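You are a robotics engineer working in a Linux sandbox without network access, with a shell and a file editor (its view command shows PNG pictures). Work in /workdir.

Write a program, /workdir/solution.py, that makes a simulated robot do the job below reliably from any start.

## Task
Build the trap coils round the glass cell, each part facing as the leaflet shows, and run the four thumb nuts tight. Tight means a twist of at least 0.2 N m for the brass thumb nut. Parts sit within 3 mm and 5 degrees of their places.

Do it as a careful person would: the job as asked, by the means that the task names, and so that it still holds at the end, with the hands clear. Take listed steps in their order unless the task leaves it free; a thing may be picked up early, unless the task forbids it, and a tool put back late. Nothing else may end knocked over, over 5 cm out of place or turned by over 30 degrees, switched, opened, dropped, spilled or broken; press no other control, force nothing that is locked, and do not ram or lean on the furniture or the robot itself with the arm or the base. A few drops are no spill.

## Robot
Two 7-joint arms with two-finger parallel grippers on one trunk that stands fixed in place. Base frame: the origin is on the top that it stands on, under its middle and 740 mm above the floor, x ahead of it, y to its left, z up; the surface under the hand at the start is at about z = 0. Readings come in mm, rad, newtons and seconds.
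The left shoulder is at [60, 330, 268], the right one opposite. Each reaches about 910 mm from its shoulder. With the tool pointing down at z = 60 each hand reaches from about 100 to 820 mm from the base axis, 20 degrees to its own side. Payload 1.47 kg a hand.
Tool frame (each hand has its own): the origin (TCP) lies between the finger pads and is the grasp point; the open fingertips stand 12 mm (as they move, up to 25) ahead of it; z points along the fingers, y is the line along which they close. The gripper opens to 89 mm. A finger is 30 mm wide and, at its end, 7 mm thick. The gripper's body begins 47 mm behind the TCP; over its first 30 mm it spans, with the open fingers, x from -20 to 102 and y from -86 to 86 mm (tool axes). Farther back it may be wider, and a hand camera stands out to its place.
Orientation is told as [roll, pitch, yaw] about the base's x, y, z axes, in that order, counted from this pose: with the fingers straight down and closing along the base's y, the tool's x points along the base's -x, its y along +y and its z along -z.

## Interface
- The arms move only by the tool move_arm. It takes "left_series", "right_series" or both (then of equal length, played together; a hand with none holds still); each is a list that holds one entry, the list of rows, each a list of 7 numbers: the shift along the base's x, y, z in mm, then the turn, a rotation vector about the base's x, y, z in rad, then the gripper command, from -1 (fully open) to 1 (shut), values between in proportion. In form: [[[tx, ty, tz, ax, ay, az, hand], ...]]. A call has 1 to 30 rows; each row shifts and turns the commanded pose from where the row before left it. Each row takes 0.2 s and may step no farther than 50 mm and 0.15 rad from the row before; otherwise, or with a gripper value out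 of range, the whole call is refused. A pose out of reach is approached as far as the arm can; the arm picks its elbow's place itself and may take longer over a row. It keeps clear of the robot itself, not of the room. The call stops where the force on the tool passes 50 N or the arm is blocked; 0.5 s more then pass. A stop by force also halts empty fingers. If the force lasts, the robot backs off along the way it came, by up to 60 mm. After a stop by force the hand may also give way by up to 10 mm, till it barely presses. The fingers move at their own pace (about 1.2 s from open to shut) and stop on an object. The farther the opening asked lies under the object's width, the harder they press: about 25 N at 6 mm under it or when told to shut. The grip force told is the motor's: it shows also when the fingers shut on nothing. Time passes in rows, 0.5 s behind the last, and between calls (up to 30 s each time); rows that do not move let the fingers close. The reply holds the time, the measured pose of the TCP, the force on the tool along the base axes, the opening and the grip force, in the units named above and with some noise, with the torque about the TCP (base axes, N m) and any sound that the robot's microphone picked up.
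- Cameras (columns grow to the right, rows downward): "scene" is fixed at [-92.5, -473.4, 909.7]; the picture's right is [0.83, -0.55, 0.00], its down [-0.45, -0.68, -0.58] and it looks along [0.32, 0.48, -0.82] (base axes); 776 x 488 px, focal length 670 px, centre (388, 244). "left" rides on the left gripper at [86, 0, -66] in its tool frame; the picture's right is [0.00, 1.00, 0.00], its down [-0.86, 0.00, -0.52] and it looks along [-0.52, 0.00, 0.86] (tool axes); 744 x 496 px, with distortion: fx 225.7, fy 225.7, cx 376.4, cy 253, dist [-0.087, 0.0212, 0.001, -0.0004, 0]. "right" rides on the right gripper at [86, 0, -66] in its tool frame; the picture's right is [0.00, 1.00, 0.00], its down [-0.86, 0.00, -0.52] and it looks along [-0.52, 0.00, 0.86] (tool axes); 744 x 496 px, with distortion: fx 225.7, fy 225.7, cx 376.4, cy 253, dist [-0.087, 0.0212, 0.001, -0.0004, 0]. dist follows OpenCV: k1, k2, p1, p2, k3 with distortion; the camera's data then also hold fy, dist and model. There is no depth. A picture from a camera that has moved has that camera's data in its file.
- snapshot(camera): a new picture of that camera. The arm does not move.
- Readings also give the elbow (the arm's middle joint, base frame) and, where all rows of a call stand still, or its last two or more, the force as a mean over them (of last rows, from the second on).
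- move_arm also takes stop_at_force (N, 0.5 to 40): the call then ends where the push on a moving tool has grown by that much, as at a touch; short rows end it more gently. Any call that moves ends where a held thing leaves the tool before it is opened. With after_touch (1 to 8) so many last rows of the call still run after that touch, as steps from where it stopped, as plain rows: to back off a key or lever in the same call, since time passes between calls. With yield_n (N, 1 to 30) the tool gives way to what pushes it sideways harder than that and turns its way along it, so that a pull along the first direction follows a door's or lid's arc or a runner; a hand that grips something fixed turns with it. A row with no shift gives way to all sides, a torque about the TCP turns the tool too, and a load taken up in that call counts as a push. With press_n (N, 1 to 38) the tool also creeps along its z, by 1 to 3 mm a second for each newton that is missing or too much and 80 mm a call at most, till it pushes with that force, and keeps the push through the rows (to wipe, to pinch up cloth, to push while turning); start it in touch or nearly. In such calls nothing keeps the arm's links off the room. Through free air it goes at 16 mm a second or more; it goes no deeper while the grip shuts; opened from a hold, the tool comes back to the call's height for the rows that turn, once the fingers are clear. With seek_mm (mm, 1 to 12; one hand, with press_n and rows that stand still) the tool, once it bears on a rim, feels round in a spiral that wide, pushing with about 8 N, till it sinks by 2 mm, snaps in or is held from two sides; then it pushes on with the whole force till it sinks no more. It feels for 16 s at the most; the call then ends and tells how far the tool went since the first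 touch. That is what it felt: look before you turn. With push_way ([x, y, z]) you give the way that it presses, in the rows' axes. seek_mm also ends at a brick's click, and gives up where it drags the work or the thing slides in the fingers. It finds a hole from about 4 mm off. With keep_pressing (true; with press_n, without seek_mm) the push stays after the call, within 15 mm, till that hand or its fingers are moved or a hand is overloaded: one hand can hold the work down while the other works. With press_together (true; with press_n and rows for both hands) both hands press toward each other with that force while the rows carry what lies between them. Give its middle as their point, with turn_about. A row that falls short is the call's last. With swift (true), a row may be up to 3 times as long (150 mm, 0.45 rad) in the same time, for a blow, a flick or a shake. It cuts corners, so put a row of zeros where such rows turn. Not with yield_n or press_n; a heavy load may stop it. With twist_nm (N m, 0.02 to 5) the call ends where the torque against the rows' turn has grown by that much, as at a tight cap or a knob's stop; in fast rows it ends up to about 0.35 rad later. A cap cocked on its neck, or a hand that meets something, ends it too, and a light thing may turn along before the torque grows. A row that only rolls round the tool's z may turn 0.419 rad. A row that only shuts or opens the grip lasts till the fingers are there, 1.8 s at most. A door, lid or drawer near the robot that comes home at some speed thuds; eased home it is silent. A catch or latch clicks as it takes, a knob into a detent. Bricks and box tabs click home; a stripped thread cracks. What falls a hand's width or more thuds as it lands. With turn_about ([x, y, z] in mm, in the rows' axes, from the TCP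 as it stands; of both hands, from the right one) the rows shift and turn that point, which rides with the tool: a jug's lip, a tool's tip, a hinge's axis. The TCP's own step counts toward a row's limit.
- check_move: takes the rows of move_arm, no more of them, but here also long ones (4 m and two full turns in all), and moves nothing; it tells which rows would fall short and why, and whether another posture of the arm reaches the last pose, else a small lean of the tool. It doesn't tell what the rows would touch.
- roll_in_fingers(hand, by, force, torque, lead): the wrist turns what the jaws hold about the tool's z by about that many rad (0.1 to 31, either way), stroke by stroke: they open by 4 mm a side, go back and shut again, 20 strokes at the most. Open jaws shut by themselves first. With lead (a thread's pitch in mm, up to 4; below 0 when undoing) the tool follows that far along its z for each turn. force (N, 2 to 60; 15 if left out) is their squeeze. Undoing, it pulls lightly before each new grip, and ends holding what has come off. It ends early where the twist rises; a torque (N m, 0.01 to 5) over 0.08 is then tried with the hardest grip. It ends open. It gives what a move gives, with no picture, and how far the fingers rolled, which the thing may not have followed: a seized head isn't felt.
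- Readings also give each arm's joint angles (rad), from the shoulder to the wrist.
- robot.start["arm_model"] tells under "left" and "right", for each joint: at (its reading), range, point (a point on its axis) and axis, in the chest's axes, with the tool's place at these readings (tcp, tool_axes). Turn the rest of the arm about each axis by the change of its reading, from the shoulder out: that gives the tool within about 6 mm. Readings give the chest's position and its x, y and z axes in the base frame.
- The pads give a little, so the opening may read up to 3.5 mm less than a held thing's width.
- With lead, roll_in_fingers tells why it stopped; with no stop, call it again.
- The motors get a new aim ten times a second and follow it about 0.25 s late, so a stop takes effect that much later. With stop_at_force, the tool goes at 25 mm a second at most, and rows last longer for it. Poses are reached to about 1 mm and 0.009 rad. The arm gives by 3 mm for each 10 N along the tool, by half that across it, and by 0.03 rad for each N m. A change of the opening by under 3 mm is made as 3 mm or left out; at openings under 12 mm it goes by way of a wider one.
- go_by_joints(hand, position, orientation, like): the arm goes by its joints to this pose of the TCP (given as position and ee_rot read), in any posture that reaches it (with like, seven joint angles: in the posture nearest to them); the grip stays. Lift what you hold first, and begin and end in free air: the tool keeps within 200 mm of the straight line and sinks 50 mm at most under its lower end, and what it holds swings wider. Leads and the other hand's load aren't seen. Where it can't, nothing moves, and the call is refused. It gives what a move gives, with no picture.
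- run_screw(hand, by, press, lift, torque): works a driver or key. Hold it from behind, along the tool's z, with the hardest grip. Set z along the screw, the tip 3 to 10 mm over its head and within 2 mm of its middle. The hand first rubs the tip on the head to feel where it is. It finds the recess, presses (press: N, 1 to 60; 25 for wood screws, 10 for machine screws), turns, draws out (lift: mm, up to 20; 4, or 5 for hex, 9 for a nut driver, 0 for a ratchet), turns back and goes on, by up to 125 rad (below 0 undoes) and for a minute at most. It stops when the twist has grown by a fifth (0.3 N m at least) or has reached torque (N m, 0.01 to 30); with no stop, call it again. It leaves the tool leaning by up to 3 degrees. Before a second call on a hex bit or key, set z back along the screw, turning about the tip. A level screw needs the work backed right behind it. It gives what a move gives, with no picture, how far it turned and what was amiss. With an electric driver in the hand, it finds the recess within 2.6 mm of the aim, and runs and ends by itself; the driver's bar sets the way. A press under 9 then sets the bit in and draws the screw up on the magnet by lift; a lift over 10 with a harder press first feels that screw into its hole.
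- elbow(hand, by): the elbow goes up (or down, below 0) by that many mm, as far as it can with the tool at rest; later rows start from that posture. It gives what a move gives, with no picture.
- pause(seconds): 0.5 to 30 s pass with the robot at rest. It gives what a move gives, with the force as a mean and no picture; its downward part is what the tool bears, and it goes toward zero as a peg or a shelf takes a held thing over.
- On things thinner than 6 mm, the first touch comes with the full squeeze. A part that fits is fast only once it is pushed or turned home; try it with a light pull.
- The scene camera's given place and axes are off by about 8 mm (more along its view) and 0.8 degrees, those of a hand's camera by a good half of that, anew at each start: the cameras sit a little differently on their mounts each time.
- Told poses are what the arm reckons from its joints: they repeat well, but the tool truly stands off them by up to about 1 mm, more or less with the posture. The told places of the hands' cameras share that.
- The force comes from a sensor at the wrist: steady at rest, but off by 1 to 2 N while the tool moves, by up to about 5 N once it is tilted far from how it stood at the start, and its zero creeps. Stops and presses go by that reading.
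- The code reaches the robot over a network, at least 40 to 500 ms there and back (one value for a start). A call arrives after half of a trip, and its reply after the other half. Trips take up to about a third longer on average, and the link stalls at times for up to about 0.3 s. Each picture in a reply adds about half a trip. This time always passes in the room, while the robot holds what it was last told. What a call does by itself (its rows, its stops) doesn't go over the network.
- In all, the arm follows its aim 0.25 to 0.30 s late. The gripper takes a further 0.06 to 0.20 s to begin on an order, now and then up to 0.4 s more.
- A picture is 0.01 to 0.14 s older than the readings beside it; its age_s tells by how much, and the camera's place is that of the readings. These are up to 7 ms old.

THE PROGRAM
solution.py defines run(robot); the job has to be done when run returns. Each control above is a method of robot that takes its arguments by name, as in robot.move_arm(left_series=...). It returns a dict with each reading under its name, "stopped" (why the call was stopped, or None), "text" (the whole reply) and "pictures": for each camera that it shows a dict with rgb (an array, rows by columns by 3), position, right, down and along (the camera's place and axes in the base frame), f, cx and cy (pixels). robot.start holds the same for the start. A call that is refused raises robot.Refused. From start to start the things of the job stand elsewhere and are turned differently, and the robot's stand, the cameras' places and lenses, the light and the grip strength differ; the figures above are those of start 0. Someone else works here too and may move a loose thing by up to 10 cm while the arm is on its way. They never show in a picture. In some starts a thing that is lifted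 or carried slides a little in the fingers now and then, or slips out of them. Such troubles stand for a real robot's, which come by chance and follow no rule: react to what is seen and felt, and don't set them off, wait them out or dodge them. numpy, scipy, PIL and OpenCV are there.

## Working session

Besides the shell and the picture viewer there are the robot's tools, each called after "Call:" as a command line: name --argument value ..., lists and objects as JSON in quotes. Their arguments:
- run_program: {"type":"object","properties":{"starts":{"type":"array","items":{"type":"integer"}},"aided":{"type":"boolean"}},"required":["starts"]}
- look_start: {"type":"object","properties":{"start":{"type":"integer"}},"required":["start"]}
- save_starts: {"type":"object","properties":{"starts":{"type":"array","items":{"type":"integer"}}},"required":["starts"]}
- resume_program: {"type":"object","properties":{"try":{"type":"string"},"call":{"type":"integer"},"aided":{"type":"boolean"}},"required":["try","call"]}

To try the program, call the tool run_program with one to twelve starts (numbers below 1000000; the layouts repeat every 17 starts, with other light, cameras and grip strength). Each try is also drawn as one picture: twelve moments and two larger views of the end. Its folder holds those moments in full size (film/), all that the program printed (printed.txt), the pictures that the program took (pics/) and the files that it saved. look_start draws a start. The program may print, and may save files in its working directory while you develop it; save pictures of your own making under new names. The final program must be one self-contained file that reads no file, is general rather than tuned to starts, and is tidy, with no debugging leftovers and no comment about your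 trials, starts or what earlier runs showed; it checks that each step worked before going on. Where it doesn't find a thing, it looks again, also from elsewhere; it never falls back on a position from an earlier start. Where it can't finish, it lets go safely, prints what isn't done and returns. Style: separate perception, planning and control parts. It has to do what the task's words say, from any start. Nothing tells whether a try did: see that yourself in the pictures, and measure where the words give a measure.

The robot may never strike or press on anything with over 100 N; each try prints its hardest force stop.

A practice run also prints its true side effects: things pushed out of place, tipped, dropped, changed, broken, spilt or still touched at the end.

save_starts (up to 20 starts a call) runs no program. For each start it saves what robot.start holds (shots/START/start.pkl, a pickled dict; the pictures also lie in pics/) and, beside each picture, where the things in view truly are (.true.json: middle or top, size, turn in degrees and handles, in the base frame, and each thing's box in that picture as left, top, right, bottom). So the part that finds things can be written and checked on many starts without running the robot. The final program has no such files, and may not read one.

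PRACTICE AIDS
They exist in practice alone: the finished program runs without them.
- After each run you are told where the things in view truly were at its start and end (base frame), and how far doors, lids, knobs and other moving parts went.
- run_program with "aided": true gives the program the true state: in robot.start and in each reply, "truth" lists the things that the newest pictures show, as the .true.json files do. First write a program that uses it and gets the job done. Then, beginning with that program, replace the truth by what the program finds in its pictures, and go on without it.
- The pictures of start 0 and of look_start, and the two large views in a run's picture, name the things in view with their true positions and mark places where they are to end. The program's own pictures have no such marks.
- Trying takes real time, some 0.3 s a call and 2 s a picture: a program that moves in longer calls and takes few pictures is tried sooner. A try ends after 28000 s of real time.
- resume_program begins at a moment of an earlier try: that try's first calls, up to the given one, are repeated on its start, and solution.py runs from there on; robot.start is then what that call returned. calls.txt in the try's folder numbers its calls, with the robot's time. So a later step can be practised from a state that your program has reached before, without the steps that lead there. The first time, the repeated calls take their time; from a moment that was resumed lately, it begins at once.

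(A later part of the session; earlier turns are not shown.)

```bash
cd /workdir; wc -l dev/p*.py; ls runs | tail -15; cat runs/020_start44/printed.txt | head -50; cut -c1-220 runs/020_start44/log.txt | head -150
```

```text
   297 dev/p1.py
   286 dev/p2.py
   472 dev/p3.py
   380 dev/p4.py
   149 dev/p5.py
   573 dev/p6.py
  2157 total
019_start42
019_start44
019_start46
019_start47
019_start48
019_start49
019_start50
020_start34
020_start39
020_start40
020_start44
020_start46
020_start48
020_start49
020_start50
153 Copper plate: the fingers didn't close on it.
196 Copper plate: it slipped out of the fingers.
246 Copper plate: it slipped out of the fingers.
409 Copper plate: it slipped out of the fingers.
699 Not finished, since all attempts with a copper plate failed. Not done: mounting a copper plate, mounting a red coil, mounting a glass cell, mounting a spacer, mounting a spacer, mounting a spacer, mounting a spacer, mounting a blue coil, mounting a copper plate, mounting a thumb nut, mounting a thumb nut, mounting a thumb nut, mounting a thumb nut, making sure that 4 of the nuts are tight.
   12.7 c6   view 0 l p[399.6 150.1 299.6] F[-0.1  0.3  0.1] w88.8 tw0.44
   18.0 c9   view 1 l p[300.5 110.  300.2] F[0.  0.2 0. ] w88.8 tw2.04
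   22.6 c12   view 2 l p[279.9 149.6 300.1] F[-0.1  0.3  0.1] w88.8 tw3.30
   27.9 c15   view 3 l p[330.1 479.9 300.1] F[ 0.1 -0.1  0.1] w88.8 tw2.90
   31.9 c18   view 4 l p[329.9 480.1 299.6] F[-0.1  0.1  0.1] w88.8 tw3.98
   36.7 c21   view 5 l p[420.  450.2 300.1] F[-0.1  0.2  0. ] w88.8 tw5.35
   49.7 c25   view 6 r p[ 399.9 -149.7  300.2] F[-0.1  0.   0.1] w88.8 tw5.85
   55.0 c28   view 7 r p[ 300.4 -109.9  299.9] F[-0.1 -0.3 -0.1] w88.8 tw4.27
   59.6 c31   view 8 r p[ 279.7 -150.   300. ] F[-0.3  0.1  0. ] w88.8 tw3.02
   64.9 c34   view 9 r p[ 329.8 -480.   300. ] F[0.2 0.2 0. ] w88.8 tw3.41
   68.9 c37   view 10 r p[ 329.9 -479.9  299.6] F[-0.3 -0.1 -0.1] w88.8 tw2.32
   73.5 c40   view 11 r p[ 420.  -449.7  299.9] F[ 0.  -0.4  0.1] w88.8 tw0.96
   73.5 c40 SEARCH [0, 1, 2, 3, 4, 5, 6, 7, 8, 9, 10, 11] MISSING [] leaflet [527.  -8. 132.] t0 | peg board [ 341. -343.   12.] t0 | stand [325. -11.  57.] t0 | copper plate [438. 208.   4.] t0 | copper plate [286. 201.
   88.5 c43   view 12 r p[324.8 -11.2 170.2] F[-0.3 -0.3  0.2] w88.8 tw1.35
   93.4 c46   view 13 r p[325.6 -11.2 170.3] F[-0.1 -0.2  0.1] w88.8 tw2.68
   97.9 c49   view 14 r p[325.4 -11.3 170. ] F[-0.1  0.   0.1] w88.8 tw4.05
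  102.5 c52   view 15 r p[325.4 -11.3 169.9] F[-0.2  0.   0.1] w88.8 tw5.60
  102.5 c52 GAUGE right [ 0.48 -0.82 -7.79] [0.17 1.46 3.  ] shift [0. 0. 0.] offset [-0.59  1.26  0.  ] stand [324.73 -10.76   0.  ] -105.52918537005091
  117.5 c56   view 16 l p[324.8 -10.7 169.7] F[ 0.2  0.4 -0.2] w88.8 tw0.76
  122.2 c59   view 17 l p[324.7 -10.3 170.1] F[-0.1  0.5  0. ] w88.8 tw2.35
  126.6 c62   view 18 l p[324.7 -10.2 169.8] F[0.1 0.5 0. ] w88.8 tw3.83
  131.3 c65   view 19 l p[324.3 -10.7 169.7] F[ 0.2  0.4 -0.1] w88.8 tw5.41
  131.3 c65 GAUGE left [ 2.76 -1.47 -2.87] [-0.42 -2.05 -6.14] shift [-1.8   1.19  0.  ] offset [-0.85  1.36  0.  ] stand [324.73 -10.76   0.  ] -105.52918537005091
  131.3 c66 MOVE copper plate [436.32 209.71   4.  ] arm 1 seat from t0 w30.5 roll0.00 lean 0 0 twist 3.8 3.8 D334
  141.1 c68   lower 99.6 l p[443.15 183.36  99.6 ] F[0.2 0.4 0. ] w41.2 tw3.78
  142.1 c70   view 20 l p[443.15 183.46  99.8 ] F[ 0.2  0.4 -0.1] w41.2 tw3.78
  142.1 c70   review *copper plate [-0.5   0.22] q0.71 | copper plate [0. 0.] q0.49
  146.0 c71   settle 1 miss 0.37 l p[442.45 183.96  36.  ] F[ 0.   0.3 -0.1] w41.2 tw3.94
  147.2 c72   lower 29.2 l p[442.75 183.96  29.8 ] F[ 0.2  0.4 -0.1] w41.2 tw3.96
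  148.6 c73   lower 26.2 l p[442.65 184.16  26.1 ] F[ 0.3  0.5 -0.2] w41.2 tw3.97
  150.2 c74   grip 0.0 l p[442.65 184.16  26.2 ] F[ 0.2  0.6 -0.3] w0.0 tw3.97
  152.0 c75   grip 41.0 l p[442.65 184.16  26.2 ] F[ 0.3  0.5 -0.2] w41.2 tw3.97
  153.2 c76   lower 35.6 l p[442.95 183.86  35.7 ] F[ 0.1  0.4 -0.2] w41.2 tw3.94
  153.2 c76 PRINT Copper plate: the fingers didn't close on it.
  160.1 c80   view 21 l p[426.85 259.06 220.4 ] F[ 0.2  0.4 -0.3] w88.8 tw4.85
  165.5 c83   view 22 l p[482.55 193.06 220.4 ] F[-0.1  0.6 -0.1] w88.8 tw3.07
  171.0 c86   view 23 l p[401.15 174.46 219.9 ] F[ 0.1  0.5 -0.2] w88.8 tw1.10
  171.0 c86 SEARCH [21, 22, 23] MISSING [] copper plate [489. 280.   4.] t0
  171.0 c87 MOVE copper plate [488.51 280.06   4.  ] arm 1 seat from t0 w30.5 roll0.00 lean 0 0 twist 3.5 3.8 D365
  184.9 c89   lower 99.6 l p[494.45 253.26  99.8 ] F[ 0.3  0.3 -0.1] w41.6 tw3.59
  185.9 c91   view 24 l p[494.15 253.36  99.7 ] F[ 0.1  0.4 -0.1] w41.6 tw3.59
  185.9 c91   review *copper plate [-0.07 -0.28] q0.70
  189.8 c92   settle 1 miss 0.39 l p[494.75 253.66  35.9 ] F[ 0.2  0.7 -0.2] w41.6 tw3.72
  191.1 c93   lower 29.2 l p[493.95 253.56  28.8 ] F[0.  0.7 0. ] w41.6 tw3.73
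  192.5 c94   lower 26.2 l p[494.15 253.56  26.3 ] F[0.1 0.5 0. ] w41.6 tw3.73
  194.1 c95   grip 0.0 l p[494.05 253.46  26.3 ] F[0.5 0.9 0. ] w33.7 tw3.73
  195.7 c96   ODD move_arm stopped in row 5 (left hand): the held thing left the tool; the commanded pose is now the measured one {}
  195.7 c96 PRINT Copper plate: it slipped out of the fingers.
  202.2 c100   view 25 l p[470.35 326.26 220.6 ] F[ 0.   0.3 -0.1] w88.8 tw5.00
  207.6 c103   view 26 l p[538.25 271.96 220.  ] F[-0.1  0.5 -0.3] w88.8 tw3.13
  212.9 c106   view 27 l p[460.65 238.36 220.5 ] F[ 0.1  0.6 -0.3] w88.8 tw1.12
  212.9 c106 SEARCH [25, 26, 27] MISSING [] copper plate [487. 278.   4.] t0
  212.9 c107 MOVE copper plate [487.03 277.83   4.  ] arm 1 seat from t0 w30.5 roll0.00 lean 0 0 twist 3.6 3.8 D364
  228.8 c109   lower 99.6 l p[493.55 250.96  99.8 ] F[ 0.2  0.5 -0.1] w40.9 tw3.65
  229.8 c111   view 28 l p[493.65 251.36  99.7 ] F[ 0.   0.4 -0.2] w40.9 tw3.65
  229.8 c111   review *copper plate [-0.11 -0.  ] q0.71
  237.4 c115   settle 4 miss 0.20 l p[493.45 251.36  35.9 ] F[-0.2  0.7  0.1] w40.9 tw3.79
  238.6 c116   lower 29.2 l p[492.95 251.26  28.9 ] F[0.  0.3 0.1] w40.9 tw3.80
  240.0 c117   lower 26.2 l p[493.05 251.46  26.6 ] F[0.  0.5 0. ] w40.9 tw3.80
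  241.3 c118   grip 0.0 l p[493.05 251.36  26.7 ] F[0.3 0.4 0.2] w33.7 tw3.80
  246.3 c120   ODD move_arm stopped in row 9 (left hand): the held thing left the tool; the commanded pose is now the measured one {}
  246.3 c120 PRINT Copper plate: it slipped out of the fingers.
  251.8 c124   view 29 l p[345.85  34.06 219.5 ] F[-0.1  0.5 -0.1] w88.8 tw4.86
  257.2 c127   view 30 l p[354.15 -52.44 220.1 ] F[-0.2  0.6 -0.2] w88.8 tw3.17
  262.6 c130   view 31 l p[276.25 -20.84 219.7 ] F[ 0.   0.6 -0.2] w88.8 tw1.03
  262.6 c130 SEARCH [29, 30, 31] MISSING ['copper plate'] 
  295.1 c133   view 32 l p[275.35 -20.04 219.8 ] F[ 0.   0.6 -0.1] w88.8 tw1.03
  300.3 c136   view 33 l p[353.55 -51.54 220.1 ] F[-0.3  0.6 -0.2] w88.8 tw3.16
  305.9 c139   view 34 l p[345.45  34.76 219.5 ] F[-0.2  0.4  0.1] w88.8 tw4.86
  305.9 c139 SEARCH [32, 33, 34] MISSING [] copper plate [346.  16.  66.] t59
  305.9 c140 MOVE copper plate [284.64 202.18   4.  ] arm 1 relay [300. 210.   0.] t0 from t0 w30.5 roll0.00 lean 0 0 twist 3.5 3.0 D171
  328.1 c142   lower 99.6 l p[285.85 229.26  99.6 ] F[-0.1  0.7  0.2] w41.2 tw3.31
  329.2 c144   view 35 l p[285.95 229.36  99.8 ] F[-0.1  0.7  0. ] w41.2 tw3.31
  329.2 c144   review *copper plate [-0.23 -0.43] q0.77
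  333.1 c145   settle 1 miss 0.27 l p[285.65 228.66  35.1 ] F[-0.3  0.7  0. ] w41.2 tw3.32
  334.4 c146   lower 29.2 l p[285.45 228.66  29.4 ] F[-0.2  0.6 -0.2] w41.2 tw3.32
  335.8 c147   lower 26.2 l p[285.65 228.56  26.2 ] F[-0.3  0.7 -0.2] w41.2 tw3.32
  337.4 c148   grip 0.0 l p[285.15 228.76  26.2 ] F[ 0.4  0.4 -0.3] w30.4 tw3.32
  342.5 c152   view 36 l p[313.55 233.26 161.5 ] F[-0.5  0.6 -4.3] w30.4 tw2.87
  342.5 c152   refit carry copper plate q0.58 d[-0.48 -0.35 -0.09] r[-0.01 -0.62  2.13]
  350.1 c154   lower 34.1 l p[313.05 233.56  34.  ] F[-0.4  1.  -4.4] w30.4 tw2.89
  352.5 c155   lower 22.1 l p[313.15 233.56  25.9 ] F[-0.5  0.6 -3.2] w30.4 tw2.90 STOP
  353.7 c156   grip 41.0 l p[313.25 233.46  25.9 ] F[-0.2  0.7 -0.2] w41.2 tw2.90
  355.9 c158 MOVE copper plate [299.63 210.44   4.  ] arm 1 relay [300. 210.   0.] t0 from t0 w30.5 roll0.00 lean 0 0 twist 3.2 3.2 D192
  361.5 c160   lower 99.6 l p[285.55 186.66  99.2 ] F[-0.4  0.8  0. ] w41.2 tw3.01
  362.5 c162   view 37 l p[285.85 186.66  99.5 ] F[-0.3  0.7  0. ] w41.2 tw3.01
  362.5 c162   review *copper plate [0.52 0.03] q0.79
  367.5 c164   settle 2 miss 0.39 l p[286.35 186.96  36.1 ] F[-0.2  0.8 -0.3] w41.2 tw3.04
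  368.8 c165   lower 29.2 l p[286.95 186.66  29.5 ] F[ 0.   0.8 -0.3] w41.2 tw3.04
  370.2 c166   lower 26.2 l p[286.15 187.36  26.  ] F[ 0.   0.7 -0.3] w41.2 tw3.05
  371.9 c167   grip 0.0 l p[286.85 186.46  26.  ] F[-2.   1.4  3.1] w30.4 tw3.05
  376.2 c171   view 38 l p[286.65 186.06 160.9 ] F[-0.3  0.7 -4.6] w30.4 tw3.02
  376.2 c171   refit carry copper plate q0.69 d[-0.19  0.49 -0.04] r[-0.28 -0.13  6.55]
  383.6 c173   lower 34.0 l p[287.75 186.36  34.4 ] F[ 0.1  0.9 -4.3] w30.4 tw3.05
  386.1 c174   lower 22.0 l p[287.15 186.06  26.2 ] F[-0.6  1.  -3.6] w30.4 tw3.06 STOP
  387.4 c175   grip 41.0 l p[287.25 185.96  26.2 ] F[-0.3  0.9 -0.4] w41.2 tw3.06
  389.6 c177 MOVE copper plate [299.62 209.4    4.  ] arm 1 relay [300. 210.   0.] t0 from t0 w30.5 roll0.00 lean 0 0 twist 3.2 3.2 D192
  394.6 c179   lower 99.6 l p[285.85 186.06  99.8 ] F[-0.1  0.7 -0.2] w41.2 tw3.02
  395.6 c181   view 39 l p[285.85 186.06  99.8 ] F[-0.2  0.6 -0.3] w41.2 tw3.02
  395.6 c181   review *copper plate [0.65 0.29] q0.78
  403.2 c185   settle 4 miss 0.21 l p[287.15 186.16  35.5 ] F[-0.2  0.7 -0.4] w41.2 tw3.06
  404.4 c186   lower 29.2 l p[287.05 185.86  29.  ] F[-0.2  0.6 -0.4] w41.2 tw3.07
  405.8 c187   lower 26.2 l p[286.35 186.66  25.5 ] F[-0.2  0.6 -0.5] w41.2 tw3.07
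  407.4 c188   grip 0.0 l p[286.55 186.56  25.8 ] F[-0.7  1.2  0.8] w30.4 tw3.07
  408.9 c189   ODD move_arm stopped in row 5 (left hand): the held thing left the tool; the commanded pose is now the measured one {}
  408.9 c189 PRINT Copper plate: it slipped out of the fingers.
  416.2 c193   view 40 l p[259.65 180.06 220.3 ] F[ 0.1  0.7 -0.5] w88.8 tw1.39
  421.5 c196   view 41 l p[343.75 185.86 219.6 ] F[-0.3  0.7 -0.2] w88.8 tw3.03
  427.0 c199   view 42 l p[298.45 259.86 219.6 ] F[-0.2  0.5 -0.4] w88.8 tw4.71
  427.0 c199 SEARCH [40, 41, 42] MISSING [] copper plate [299. 208.   4.] t0
  427.0 c200 MOVE copper plate [299.28 207.54   4.  ] arm 1 relay [300. 210.   0.] t0 from t0 w30.5 roll0.00 lean 0 0 twist 3.2 3.2 D193
  442.3 c202   lower 99.6 l p[286.05 184.36  99.7 ] F[-0.1  0.8 -0.1] w41.6 tw3.10
  443.3 c204   view 43 l p[286.05 184.36  99.9 ] F[-0.1  0.8 -0.2] w41.6 tw3.10
  443.3 c204   review *copper plate [-0.14  0.34] q0.76
  447.3 c205   settle 1 miss 0.30 l p[285.65 184.46  35.1 ] F[-0.2  1.  -0.2] w41.6 tw3.11
  448.5 c206   lower 29.2 l p[285.45 184.46  29.2 ] F[-0.2  1.  -0.5] w41.6 tw3.12
  449.9 c207   lower 26.2 l p[285.65 184.36  25.8 ] F[-0.2  0.9 -0.3] w41.6 tw3.12
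  451.5 c208   grip 0.0 l p[285.55 184.36  25.8 ] F[-0.2  0.4  0.6] w30.4 tw3.12
  455.8 c212   view 44 l p[286.55 186.06 160.4 ] F[ 0.   0.7 -4.4] w30.4 tw3.08
  455.8 c212   refit carry copper plate q0.68 d[-0.4   0.14  0.12] r[-0.31  0.95 -1.19]
  463.2 c214   lower 33.9 l p[286.35 186.36  33.7 ] F[-0.1  0.6 -4.6] w30.4 tw3.10
  465.5 c215   lower 21.9 l p[286.55 186.66  25.9 ] F[-0.3  0.7 -3.6] w30.4 tw3.11 STOP
  466.9 c216   grip 41.0 l p[286.55 186.66  25.9 ] F[-0.3  0.7 -0.4] w41.2 tw3.11
  469.1 c218 MOVE copper plate [299.8  210.02   4.  ] arm 1 relay [300. 210.   0.] t0 from t0 w30.5 roll0.00 lean 0 0 twist 3.2 3.2 D192
  474.2 c220   lower 99.6 l p[286.15 186.76  99.6 ] F[-0.3  0.8 -0.5] w41.2 tw3.08
  475.2 c222   view 45 l p[286.35 186.66  99.9 ] F[-0.3  0.8 -0.4] w41.2 tw3.08
  475.2 c222   review *copper plate [ 0.25 -0.33] q0.78
  479.2 c223   settle 1 miss 0.21 l p[286.55 186.26  35.7 ] F[-0.2  0.8 -0.5] w41.2 tw3.11
  480.4 c224   lower 29.2 l p[286.45 186.46  29.  ] F[-0.2  0.7 -0.3] w41.2 tw3.11
  481.9 c225   lower 26.2 l p[286.75 186.16  25.7 ] F[-0.1  0.7 -0.4] w41.2 tw3.12
  483.5 c226   grip 0.0 l p[286.65 186.36  25.6 ] F[-1.   0.5  1.7] w30.4 tw3.11
  487.7 c230   view 46 l p[286.45 186.36 160.4 ] F[-0.2  1.  -4.7] w30.4 tw3.08
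  487.7 c230   refit carry copper plate q0.68 d[-0.39  0.36 -0.02] r[-0.28  0.51 -0.01]
  495.2 c232   lower 33.6 l p[286.95 186.36  33.7 ] F[-0.3  1.  -4.4] w30.4 tw3.10
  497.6 c233   lower 21.6 l p[286.95 186.26  25.8 ] F[-0.7  1.  -2. ] w30.4 tw3.12 STOP
  499.0 c234   grip 41.0 l p[286.95 186.26  25.8 ] F[ 0.   1.  -0.5] w41.2 tw3.12
  501.2 c236 MOVE copper plate [299.86 209.56   4.  ] arm 1 relay [300. 210.   0.] t0 from t0 w30.5 roll0.00 lean 0 0 twist 3.2 3.2 D192
  506.3 c238   lower 99.6 l p[285.95 186.26  99.3 ] F[-0.3  0.8 -0.5] w41.2 tw3.08
  507.3 c240   view 47 l p[286.15 186.26  99.6 ] F[-0.3  0.8 -0.4] w41.2 tw3.08
  507.3 c240   review *copper plate [ 0.38 -0.1 ] q0.77
  512.4 c242   settle 2 miss 0.36 l p[286.65 185.96  35.7 ] F[-0.1  0.7 -0.8] w41.2 tw3.11
  513.5 c243   lower 29.2 l p[287.35 185.76  28.8 ] F[ 0.2  0.6 -0.4] w41.2 tw3.11
  514.9 c244   lower 26.2 l p[287.25 185.56  25.9 ] F[-0.3  0.9 -0.5] w41.2 tw3.11
  516.3 c245   grip 0.0 l p[286.95 185.76  25.9 ] F[-0.9  1.7  0.6] w30.4 tw3.11
  520.6 c249   view 48 l p[286.75 186.56 160.7 ] F[ 0.   1.  -4.8] w30.4 tw3.08
  520.6 c249   refit carry copper plate q0.69 d[-0.36  0.18 -0.27] r[-0.47 -0.19  5.18]
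  528.1 c251   lower 33.6 l p[287.25 186.66  33.1 ] F[-0.2  1.  -4.6] w30.4 tw3.10
  530.4 c252   lower 21.6 l p[287.15 186.16  25.9 ] F[ 0.   0.9 -4.6] w30.4 tw3.11 STOP
  531.7 c253   grip 41.0 l p[287.15 186.16  25.9 ] F[-0.3  1.1 -0.6] w41.2 tw3.11
  533.9 c255 MOVE copper plate [300.   209.65   4.  ] arm 1 relay [300. 210.   0.] t0 from t0 w30.5 roll0.00 lean 0 0 twist 3.2 3.2 D192
```

```bash
cd /workdir; cat dev/p6.py
```

```text
# =============================================================================================
# Control: getting about and looking
# =============================================================================================

# Places of the left hand's TCP and its yaw for the first look; the right hand mirrors them.
SURVEY = [(400, 150, 0), (300, 110, 90), (280, 150, 180), (330, 480, 200), (330, 480, 270),
          (420, 450, -15)]
SURVEY_HEIGHT, SEARCH_HEIGHT = 300.0, 220.0
THREE_SIDES = (1.1, 3.1, 5.2)


class Workplace:
    """The two hands and what they know of the table. One works while the other is parked."""

    def __init__(self, robot):
        self.hands = [Hand(robot, "left"), Hand(robot, "right")]
        self.scene = Scene()
        self.parked = []

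    def rise(self, hand, height=TRAVEL_HEIGHT):
        lift = raised(hand.aim, hand.points(), height).t - hand.aim.t
        if lift[2] > 2:
            hand.shift(lift, step=20.0)

    def route(self, hand, goal, opening=None):
        points = hand.points(opening)
        return hand.arm.route(raised(hand.aim, points), hand.twist, goal, points, Relief(self.scene))

    def travel(self, hand, goal, opening=None):
        """Goes straight up and then round to a goal at travel height."""
        self.use(hand)
        self.rise(hand)
        route = self.route(hand, goal, opening)
        if route is None:
            raise Setback(f"the {hand.name} hand has no clear way")
        hand.asked = opening or hand.asked
        if not hand.follow(route):
            raise Setback(f"the {hand.name} hand was stopped on its way")

    def park(self, hand):
        if hand not in self.parked:
            self.rise(hand)
            route = self.route(hand, hand.arm.tool_at([340, 0.66 * hand.arm.side, SURVEY_HEIGHT,
                                                       0, 0, math.pi]))
            if route is None or not hand.follow(route):
                raise Setback(f"the {hand.name} hand can't be parked")
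            self.parked.append(hand)

    def use(self, hand):
        for other in self.hands:
            if other is not hand:
                self.park(other)
        self.parked = [other for other in self.parked if other is not hand]

    def views_from(self, hand, poses):
        """Pictures from those of the poses that the hand can get to."""
        views = []
        for pose in poses:
            try:
                self.travel(hand, pose, None if hand.load else FULL_OPENING)
                views.append(hand.look())
            except Setback as setback:
                print(f"One view is left out: {setback}.")
        return views

    def overview(self, shift=0.0):
        views = []
        for hand in self.hands:
            side = hand.arm.side
            views += self.views_from(hand, [
                upright_tool(x + shift, side * (y + shift), SURVEY_HEIGHT, side * math.radians(yaw))
                for x, y, yaw in SURVEY])
        return views

    def poses_round(self, hand, spot, height, out, twists):
        """Upright poses round a spot, each that far out on its camera's side, or as near as may be."""
        relief, points = Relief(self.scene), hand_points(FULL_OPENING, FULL_OPENING)
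        bearing = hand.arm.polar(upright_tool(*spot, 0))[1]
        poses = []
        for twist in sorted(twists, reverse=hand.twist > math.pi):
            x, y, _ = spot - out * about_z(bearing + twist)[:, 0]
            polar = hand.arm.polar(upright_tool(x, y, height, bearing + twist))
            for inward, rise in product((0, 60, 120), (0, 60, 130)):
                pose = hand.arm.tool_at(np.clip(polar + [-inward, 0, rise, 0, 0, 0],
                                                [200, -3, 0, 0, 0, 0.6], [600, 3, 400, 0, 0, 5.7]))
                if hand.arm.cost(pose.shifted(-15 * UP), points, relief) < 3:
                    poses.append(pose)
                    break
        return poses

    def survey(self):
        """Finds everything on the table, and how each camera sits on its hand."""
        for hand in self.hands:
            self.rise(hand, SURVEY_HEIGHT - 12)
        scene, views = self.scene, self.overview()
        scene.table = find_table(views)
        rings = rough_rings(views, scene.table)
        for hand in self.hands:
            calibrate(hand.camera, [view for view in views if view.camera is hand.camera],
                      [Thing(ring.kind, ring.pose) for ring in rings], [], (6, 4, 3, 2, 1.5, 1, 1))
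        scene.search(views, scene.table)
        if any(scene.missing(kind) for kind in STOCK):
            scene.search(views + self.overview(shift=-50.0), scene.table)
        if scene.stand is None:
            raise Setback("the stand is not to be seen")
        for index, hand in enumerate(reversed(self.hands)):
            self.gauge(hand, [view for view in views if view.camera is hand.camera], index == 0)
        scene.refine(views)

    def gauge(self, hand, views, first):
        """Refines a camera's mount from close over the stand, and agrees on the stand's place."""
        scene = self.scene
        poses = self.poses_round(hand, scene.stand.pose.t, 170.0, 0.0, (0.8, 2.4, 3.9, 5.5))
        close = self.views_from(hand, poses)
        marks = [Thing(thing.kind, thing.pose) for thing in scene.loose if thing.kind in RINGS]
        stand = Thing(STAND, scene.stand.pose)
        calibrate(hand.camera, views + close, marks + [stand], [], (2, 1.5, 1, 1))
        fit(stand, close or views, marks, ON_LEVEL, (1.5, 1))
        if first:
            scene.move_stand(stand.pose)
        elif flat_distance(stand.pose.t, scene.stand.pose.t) < 3:
            hand.camera.shift = scene.stand.pose.t - stand.pose.t
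        hand.correct_readings(reading_offset(views + close) + hand.camera.shift)

    def look_round(self, spot):
        """Looks for the missing things round a spot, from three sides."""
        spot = np.array([spot[0], spot[1], 0.0])
        hand = min(self.hands, key=lambda hand: (flat_distance(hand.arm.shoulder, spot)
                                                 + 200 * (hand in self.parked)))
        views = self.views_from(hand, self.poses_round(hand, spot, SEARCH_HEIGHT, 50.0, THREE_SIDES))
        if views:
            self.scene.search(views, self.scene.round_about(spot, 220))

    def look_all_over(self, shift):
        self.scene.search(self.overview(shift), self.scene.table)

    def seek(self, kind, spot):
        """Looks round a spot, then round the stand, then all over, till one more such part is found."""
        for hand in self.hands:
            self.rise(hand, SEARCH_HEIGHT - 30)
        missing = self.scene.missing(kind)
        for look, where in ((self.look_round, spot), (self.look_round, self.scene.stand.pose.t),
                            (self.look_all_over, 0.0), (self.look_all_over, -50.0)):
            if 0 < self.scene.missing(kind) == missing and where is not None:
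                look(where)

    def find(self, kind):
        """The loose parts of a kind. Whatever has gone from its place is looked for first."""
        scene = self.scene
        lost = [thing for thing in scene.last_seen if thing not in scene.sought]
        scene.sought += lost
        for thing in lost:
            self.seek(thing.kind, thing.middle)
        if not scene.of(kind) and not any(thing.kind is kind for thing in lost):
            self.seek(kind, None)
        return scene.of(kind)


# =============================================================================================
# Control: the job
# =============================================================================================

LOOK_HEIGHT = 75.0
NUT_PITCH = 1.0
NUT_TORQUE = 0.3
NUT_RUN = (NUT_RESTING - NUT_TIGHT) / NUT_PITCH * TURN
RUNNING_GRIP, TIGHTENING_GRIP = 15.0, 30.0
ATTEMPTS = 14

# How far a part has to sink to be past the rim, and how far a light push sinks it on the rim.
PAST_RIM = {NUT: 1.5, CELL: 1.8, SPACER: 4.5, **{kind: 4.5 for kind in RINGS}}
RIM_GIVE = 0.8

# Rounds of offsets at which a part is tried. Those on the rods reach farthest along the camera's
# line of sight. Those on the cradle lie toward its low front wall, from where the cell is drawn back.
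LATTICE = sorted(((1.4 * (i + j % 2 / 2), 1.2 * j, 0.0) for i in range(-5, 6) for j in range(-3, 4)),
                 key=lambda spot: math.hypot(spot[0] / 1.6, spot[1]))
ROD_FEELERS = [LATTICE[:9], LATTICE[:19], LATTICE[:3] + LATTICE[19:37]]
CRADLE_FEELERS = [[(0.6 * k, ahead, 0.0) for k in sorted(range(-most, most + 1), key=abs)]
                  for ahead, most in ((-3.0, 2), (-4.5, 3), (-4.5, 5))]


def key_points(kind):
    """The points of a part that have to meet the rods or the cradle."""
    if kind in RINGS:
        return np.array([(x, y, 0.0) for x, y in RODS])
    return np.array([(0, -23, 0), (0, 23, 0)] if kind is CELL else [(0, 0, 0)], float)


def sits(part, seat):
    """Whether a part is on its seat. A nut may be anywhere along its thread."""
    off = part.pose.t - seat.t
    below = NUT_RESTING - NUT_TIGHT if part.kind is NUT else 0.0
    turned = part.pose.tilt if part.kind in ROUND else np.linalg.norm(spin_of(part.pose.R @ seat.R.T))
    return math.hypot(off[0], off[1], max(off[2], -off[2] - below, 0)) < 3 and turned < 0.085


class Builder:
    """Goes through the leaflet's steps and checks each one."""

    def __init__(self, robot):
        self.robot, self.place = robot, Workplace(robot)
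        self.scene, self.hands = self.place.scene, self.place.hands
        self.tight = []

    def planner(self, kind):
        return Planner([hand.arm for hand in self.hands], self.scene, kind)

    def hand_of(self, arm):
        return next(hand for hand in self.hands if hand.arm is arm)

    def build(self):
        self.place.survey()
        for step in STEPS:
            self.persist(self.mount, step)
        for nut in self.scene.mounted[-len(RODS):]:
            self.persist(self.tighten, nut)
            self.tight.append(nut)

    def undone(self):
        mounting = [f"mounting a {step.kind.name}" for step in STEPS[len(self.scene.mounted):]]
        return mounting + [f"making sure that {len(RODS) - len(self.tight)} of the nuts are tight"]

    def persist(self, action, subject):
        """Repeats an action till it tells that it is done."""
        for _ in range(ATTEMPTS):
            try:
                self.free_hands()
                if action(subject):
                    return
            except (Setback, self.robot.Refused) as setback:
                print(f"{subject.kind.name.capitalize()}: {setback}.")
        raise Setback(f"all attempts with a {subject.kind.name} failed")

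    def mount(self, step):
        """Takes a part for this step. Tells whether it went to its seat."""
        scene, things = self.scene, self.place.find(step.kind)
        if not things:
            raise Setback("none is to be seen")
        for thing in things:
            if step.kind is not CELL and sits(thing, scene.stand.pose @ step.seat):
                scene.loose.remove(thing)
                scene.mounted.append(thing)
                return True
        move = self.choose(things, step)
        hand = self.hand_of(move.arm)
        self.take(hand, move)
        if move.rest is not None:
            self.set_down(hand, move.put, move.rest)
            if move.rest.tilt > 0.1:
                hand.arm.failures.append(move.put)
            return False
        self.insert(hand, step, move.put)
        if step.kind is NUT:
            self.run_down(hand, scene.stand.pose.apply(step.seat.t), RUNNING_GRIP)
        self.let_go(hand)
        self.confirm(hand, step)
        return True

    def choose(self, things, step):
        """The best move for which there are clear routes and which the robot says it can make.

        Parts that have fallen on the stand come first.
        """
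        planner, seat = self.planner(step.kind), self.scene.stand.pose @ step.seat
        fallen = [thing for thing in things if self.scene.on_stand(thing)]
        for _ in range(15):
            move = planner.best_move(fallen, seat) or planner.best_move(things, seat)
            if move is None:
                break
            hand, jaws = self.hand_of(move.arm), move.hold.jaws
            self.place.use(hand)
            self.place.rise(hand)
            laden = np.vstack([closing(jaws), move.hold.tool.local(step.kind.points)])
            lifted = raised(move.pick, laden)
            fetch = self.place.route(hand, raised(move.pick, closing(jaws)), jaws.opening)
            bring = fetch and hand.arm.route(lifted, math.pi, raised(move.put, laden), laden,
                                             Relief(self.scene, without=move.thing))
            if not bring:
                hand.arm.failures.append(move.pick)
                continue
            fetch, bring = thinned(fetch, 12) + [move.pick, lifted], thinned(bring, 12) + [move.put]
            reached = hand.reach(fetch + bring, jaws.opening)
            if reached == len(fetch + bring):
                return move
            hand.arm.failures.append(move.pick if reached < len(fetch) + len(bring) / 2 else move.put)
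        raise Setback("there is no way to take it")

    def take(self, hand, move):
        """Looks at the part once more from close by, and takes it."""
        thing, hand.jaws = move.thing, move.hold.jaws
        try:
            pick = self.approach(hand, move)
            self.close_on(hand, thing, pick)
            self.scene.loose.remove(thing)
            held = hand.tool.inverse() @ thing.pose
            held.t[1] = move.hold.tool.inverse().t[1]
            hand.load = Thing(thing.kind, held)
            if self.scene.on_stand(thing):
                self.ease_off(hand, thing, pick)
        except Setback:
            if thing in self.scene.loose or self.scene.losses(thing):
                hand.arm.failures.append(move.pick)
            raise
        self.place.rise(hand)
        self.check_grip(hand)

    def approach(self, hand, move):
        """Goes over the part and looks. Gives the tool's pose for taking it."""
        thing, points = move.thing, closing(hand.jaws)
        thing.pose = move.pick @ move.hold.tool.inverse()
        hover = hovering(thing, move.pick, points)
        over = raised(hover, points, max(LOOK_HEIGHT, thing.top + 15))
        self.place.travel(hand, raised(over, points), hand.jaws.opening)
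        if not hand.lower(over.t[2]):
            self.give_up(hand, thing, "something is in the hand's way")
        self.scene.review(hand.look(), thing)
        if any(lost not in self.scene.sought for lost in self.scene.last_seen):
            raise Setback("things are no longer where they were")
        pick = thing.pose @ move.hold.tool
        if not hand.arm.clearance(pick, points, Relief(self.scene, without=thing)):
            raise Setback("there is no room for the fingers")
        return pick

    def give_up(self, hand, thing, reason):
        """Ends an attempt to take a part. Unless the arm fell short, the part is looked for anew."""
        if hand.fell_short:
            raise Setback("it is out of reach")
        self.scene.lose(thing)
        raise Setback(reason)

    def close_on(self, hand, thing, pick):
        way, hover = way_in(thing, pick), hovering(thing, pick, closing(hand.jaws))
        hand.settle(hover, [(x, 0, fingertip(hand.jaws.width)) for x in (-15, 15)], 0.4)
        if hand.lower(pick.t @ way + 3, way=way):
            hand.lower(pick.t @ way, step=1.5, way=way)
        try:
            if (hand.tool.t - pick.t) @ way > 2:
                self.give_up(hand, thing, "the fingers came down on something")
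            hand.grip(0.0)
            if abs(hand.opening - hand.jaws.width) > 5:
                hand.grip(hand.jaws.opening)
                self.give_up(hand, thing, "the fingers didn't close on it")
        except Setback:
            hand.lower(max(hover.t @ way, hand.tool.t @ way), force=10.0, way=way)
            raise

    def ease_off(self, hand, thing, pick):
        """Lifts a part off the stand gently, and leaves it there if it is caught."""
        if not hand.lower(raised(hand.aim, hand.points()).t[2], force=12.0) and hand.holding:
            hand.lower(pick.t[2])
            self.let_go(hand)
            self.scene.last_seen.append(thing)
            raise Setback("it is caught on the stand")

    def check_grip(self, hand):
        if hand.load is not None and not hand.holding:
            self.scene.last_seen.append(resting(hand.load.kind, hand.carried.middle, 0, 0, 0))
            hand.load = None
            raise Setback("it slipped out of the fingers")

    def carry(self, hand, put):
        """Brings the load over that pose and measures how it lies in the fingers."""
        try:
            self.place.travel(hand, raised(put, hand.points()))
        finally:
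            self.check_grip(hand)
        view = hand.look()
        self.check_grip(hand)
        depth = 2.0 if hand.load.kind in RINGS else 0.05
        part, quality = refit(hand.carried, [view], [], (2, 0.3, depth, 0.003, 0.003, 0.03),
                              (10, 1, 10, 0.03, 0.3, 0.1), hand.tool.R)
        if quality > POOR_MATCH:
            hand.load.pose = hand.tool.inverse() @ part.pose
        return view, quality

    def present(self, hand, step, put):
        """Holds the load over its seat and measures both. Gives the tool's pose for seating it."""
        scene, (view, quality) = self.scene, self.carry(hand, put)
        stand, shown = refit(scene.stand, [view], scene.things + [hand.carried],
                             (0.06, 0.06, 0, 0, 0, 0.001), (10, 10, 0, 0, 0, 0.1))
        if shown > POOR_MATCH:
            scene.move_stand(stand.pose)
        seat = scene.stand.pose @ step.seat
        put, hold = aligned(hand.tool, hand.load, seat), hand.hold
        if (quality < POOR_MATCH or not mountable(step.kind, hold)
                or not hand.arm.clearance(put, closing(hold.jaws), Relief(scene, spared=seat.t), -0.5)):
            raise Setback("it has shifted in the fingers")
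        return put

    def insert(self, hand, step, put):
        """Feels the load onto the rods or into the cradle, and measures it anew after each round."""
        depth = step.entry - step.seat.t[2]
        for offsets in CRADLE_FEELERS if step.kind is CELL else ROD_FEELERS:
            put = self.present(hand, step, put)
            entry = put.shifted(depth * UP)
            if step.kind not in RINGS:
                entry = self.sound(hand, entry)
            if entry is not None and self.feel(hand, entry, offsets):
                if (self.nestle if step.kind is CELL else self.slide)(hand, entry.t[2] - depth):
                    return
        raise Setback("it doesn't go on")

    def try_at(self, hand, entry):
        """Lowers the load from just over this pose. Tells how far under it the load comes to bear."""
        keys = hand.load.pose.apply(key_points(hand.load.kind))
        hand.settle(entry.shifted(3 * UP), keys)
        self.check_grip(hand)
        sunk = entry.t[2] - hand.bear_down(entry.t[2] - 7)
        self.check_grip(hand)
        return sunk

    def sound(self, hand, entry):
        """Touches the rim beside the hole. Gives the pose at which the load truly meets the hole.

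        A picture leaves open how far along the line of sight the load is; its height settles that.
        """
        sunk = self.try_at(hand, entry.shifted(5 * entry.R[:, 1]))
        hand.shift((max(sunk, 0) + 3) * UP)
        sight = entry.R @ unit(hand.load.middle - hand.eye)
        along = (sunk - RIM_GIVE) * sight[2] / (sight[2] ** 2 + 0.1)
        return entry.shifted([-along * sight[0], -along * sight[1], -sunk]) if sunk < 6 else None

    def feel(self, hand, entry, offsets):
        """Tries the load at one offset after the other. Tells whether it sank past the rim."""
        kind, opening = hand.load.kind, hand.opening
        axes = self.scene.stand.pose.R if kind is CELL else about_z(entry.yaw)
        for offset in offsets:
            sunk = self.try_at(hand, entry.shifted(axes @ offset))
            if sunk > PAST_RIM[kind]:
                return True
            hand.shift((max(sunk, 0) + 3) * UP)
            if sunk < -2.5 or abs(hand.opening - opening) > 1:
                break
        return False

    def slide(self, hand, seated):
        """Slides the load down the rods to that height of the TCP. Tells whether it got near enough."""
        for _ in range(4):
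            if hand.tool.t[2] > seated + 6:
                hand.lower(seated + 4, force=7.0)
            if seated + 1.2 < hand.tool.t[2] <= seated + 8:
                hand.lower(seated - 2, step=1.5, force=4.0)
            if hand.tool.t[2] < seated + 2.5 or not hand.holding:
                return True
            hand.shift(np.append(np.clip(0.15 * hand.force[:2], -1, 1), 2.0))
        return hand.tool.t[2] < seated + 10

    def nestle(self, hand, seated):
        """Draws the cell back against its cradle's wall. Tells whether it then sinks to the floor."""
        back = self.scene.stand.pose.R[:, 1]
        for way in (8.0, 0.6, 0.6, 0.6):
            if hand.tool.t[2] > seated + 1.4:
                hand.shift(0.8 * UP)
                hand.shift(way * back, step=0.6, stop_at_force=4.0)
                hand.bear_down(seated - 2)
                self.check_grip(hand)
        return hand.tool.t[2] <= seated + 1.4

    def run_down(self, hand, foot, grip):
        """Screws down the nut between the jaws, whose underside is at foot.

        Tells how far it was turned and whether it got tight.
        """
        rolled = 0.0
        while rolled < 1.8 * NUT_RUN:
            more, tight = hand.roll(2 * TURN, grip, NUT_TORQUE, NUT_PITCH)
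            rolled += more
            if tight or hand.stopped or more < 1:
                return rolled, tight
            height = max(foot[2] - NUT_PITCH * rolled / TURN, NUT_TIGHT)
            hand.settle(on_nut(foot[0], foot[1], height, hand.tool.yaw + math.pi), [(0, 0, 20)])
        return rolled, False

    def let_go(self, hand):
        hand.grip(hand.jaws.opening)
        hand.load = None
        self.place.rise(hand)

    def inspect(self, hand, part, good):
        """Measures a part that the hand has just left, from more sides if it doesn't seem good."""
        hand.shift(25 * UP)
        views, others = [hand.look()], self.scene.besides(part)
        spreads = (1, 1, 3 if part.kind is NUT else 0.3, 0, 0, 0.02), (5, 5, 10, 0.1, 0.1, 0.1)
        seen, quality = refit(part, views, others, *spreads)
        if quality < FAIR_MATCH or not good(seen):
            poses = self.place.poses_round(hand, part.pose.t * [1, 1, 0], 190.0, 30.0, THREE_SIDES)
            seen, quality = refit(part, views + self.place.views_from(hand, poses), others, *spreads)
        return seen, quality

    def confirm(self, hand, step):
        """Checks in a picture that the part sits on its seat."""
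        seat = self.scene.stand.pose @ step.seat
        guess = Thing(step.kind, Pose((*seat.t[:2], NUT_TIGHT)) if step.kind is NUT else seat)
        part, quality = self.inspect(hand, guess, lambda seen: sits(seen, seat))
        if quality < NO_MATCH:
            self.scene.last_seen.append(resting(step.kind, part.middle, 0, 0, 0))
            raise Setback("it is not on its seat")
        if not sits(part, seat):
            self.scene.loose.append(part)
            raise Setback("it doesn't sit right")
        if step.kind is NUT:
            guess.pose.t[2] = max(part.pose.t[2], NUT_TIGHT)
        self.scene.mounted.append(guess)

    def tighten(self, nut):
        """Tries a nut once more, now that all are on. Tells whether it is down and tight."""
        way = self.planner(NUT).best_reach(nut)
        if way is None:
            raise Setback("there is no way to get at it")
        hand, tool = self.hand_of(way[0]), way[1]
        hand.jaws = JAWS[NUT]
        try:
            self.place.travel(hand, raised(tool, closing(hand.jaws)), hand.jaws.opening)
        except Setback:
            hand.arm.failures.append(tool)
            raise
        hand.settle(tool.shifted(12 * UP), [(0, 0, 20)])
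        if not hand.lower(tool.t[2], step=1.5):
            raise Setback("the fingers came down on something")
        _, tight = self.run_down(hand, nut.pose.t, TIGHTENING_GRIP)
        self.let_go(hand)
        nut.pose.t[2] = NUT_TIGHT
        seen, quality = self.inspect(hand, nut, lambda seen: seen.pose.t[2] < NUT_TIGHT + 2)
        nut.pose.t[2] = max(seen.pose.t[2], NUT_TIGHT)
        return tight and quality > NO_MATCH and nut.pose.t[2] < NUT_TIGHT + 2.5

    def set_down(self, hand, put, rest):
        """Lays the load on the table in that pose and lets it go."""
        self.carry(hand, put)
        put = raised(aligned(hand.tool, hand.load, rest), hand.points(), 0.0)
        hand.follow([raised(put, hand.points())])
        if hand.lower(put.t[2] + 8):
            hand.lower(put.t[2] - 4, step=1.5, force=3.0)
        self.check_grip(hand)
        off = hand.carried.pose.t - rest.t
        self.scene.loose.append(Thing(hand.load.kind, rest.shifted(off * [1, 1, 0])))
        self.let_go(hand)

    def free_hands(self):
        """Puts down on a bare spot whatever a hand still holds."""
        for hand in self.hands:
            self.check_grip(hand)
            if hand.load is not None:
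                self.place.rise(hand)
                way = self.planner(hand.load.kind).best_relay(hand.arm, hand.hold, hand.tool.t)
                if way is None:
                    raise Setback("there is no place to put it down")
                hand.arm.failures.append(way[0])
                self.set_down(hand, *way)

    def stand_back(self):
        """Leaves the hands empty and clear of the work, whatever has gone before."""
        with suppress(Setback, self.robot.Refused):
            self.free_hands()
        for hand in sorted(self.hands, key=lambda hand: hand in self.place.parked):
            with suppress(Setback, self.robot.Refused):
                if hand.holding:
                    hand.lower(hand.tool.t[2] - hand.carried.points[:, 2].min() - 4, force=4.0)
                    self.let_go(hand)
                self.place.park(hand)


def run(robot):
    builder = Builder(robot)
    try:
        builder.build()
        print("The trap coils are built and the four thumb nuts are tight.")
    except (Setback, robot.Refused) as reason:
        print(f"Not finished, since {reason}. Not done: {', '.join(builder.undone())}.")
    finally:
        builder.stand_back()
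```

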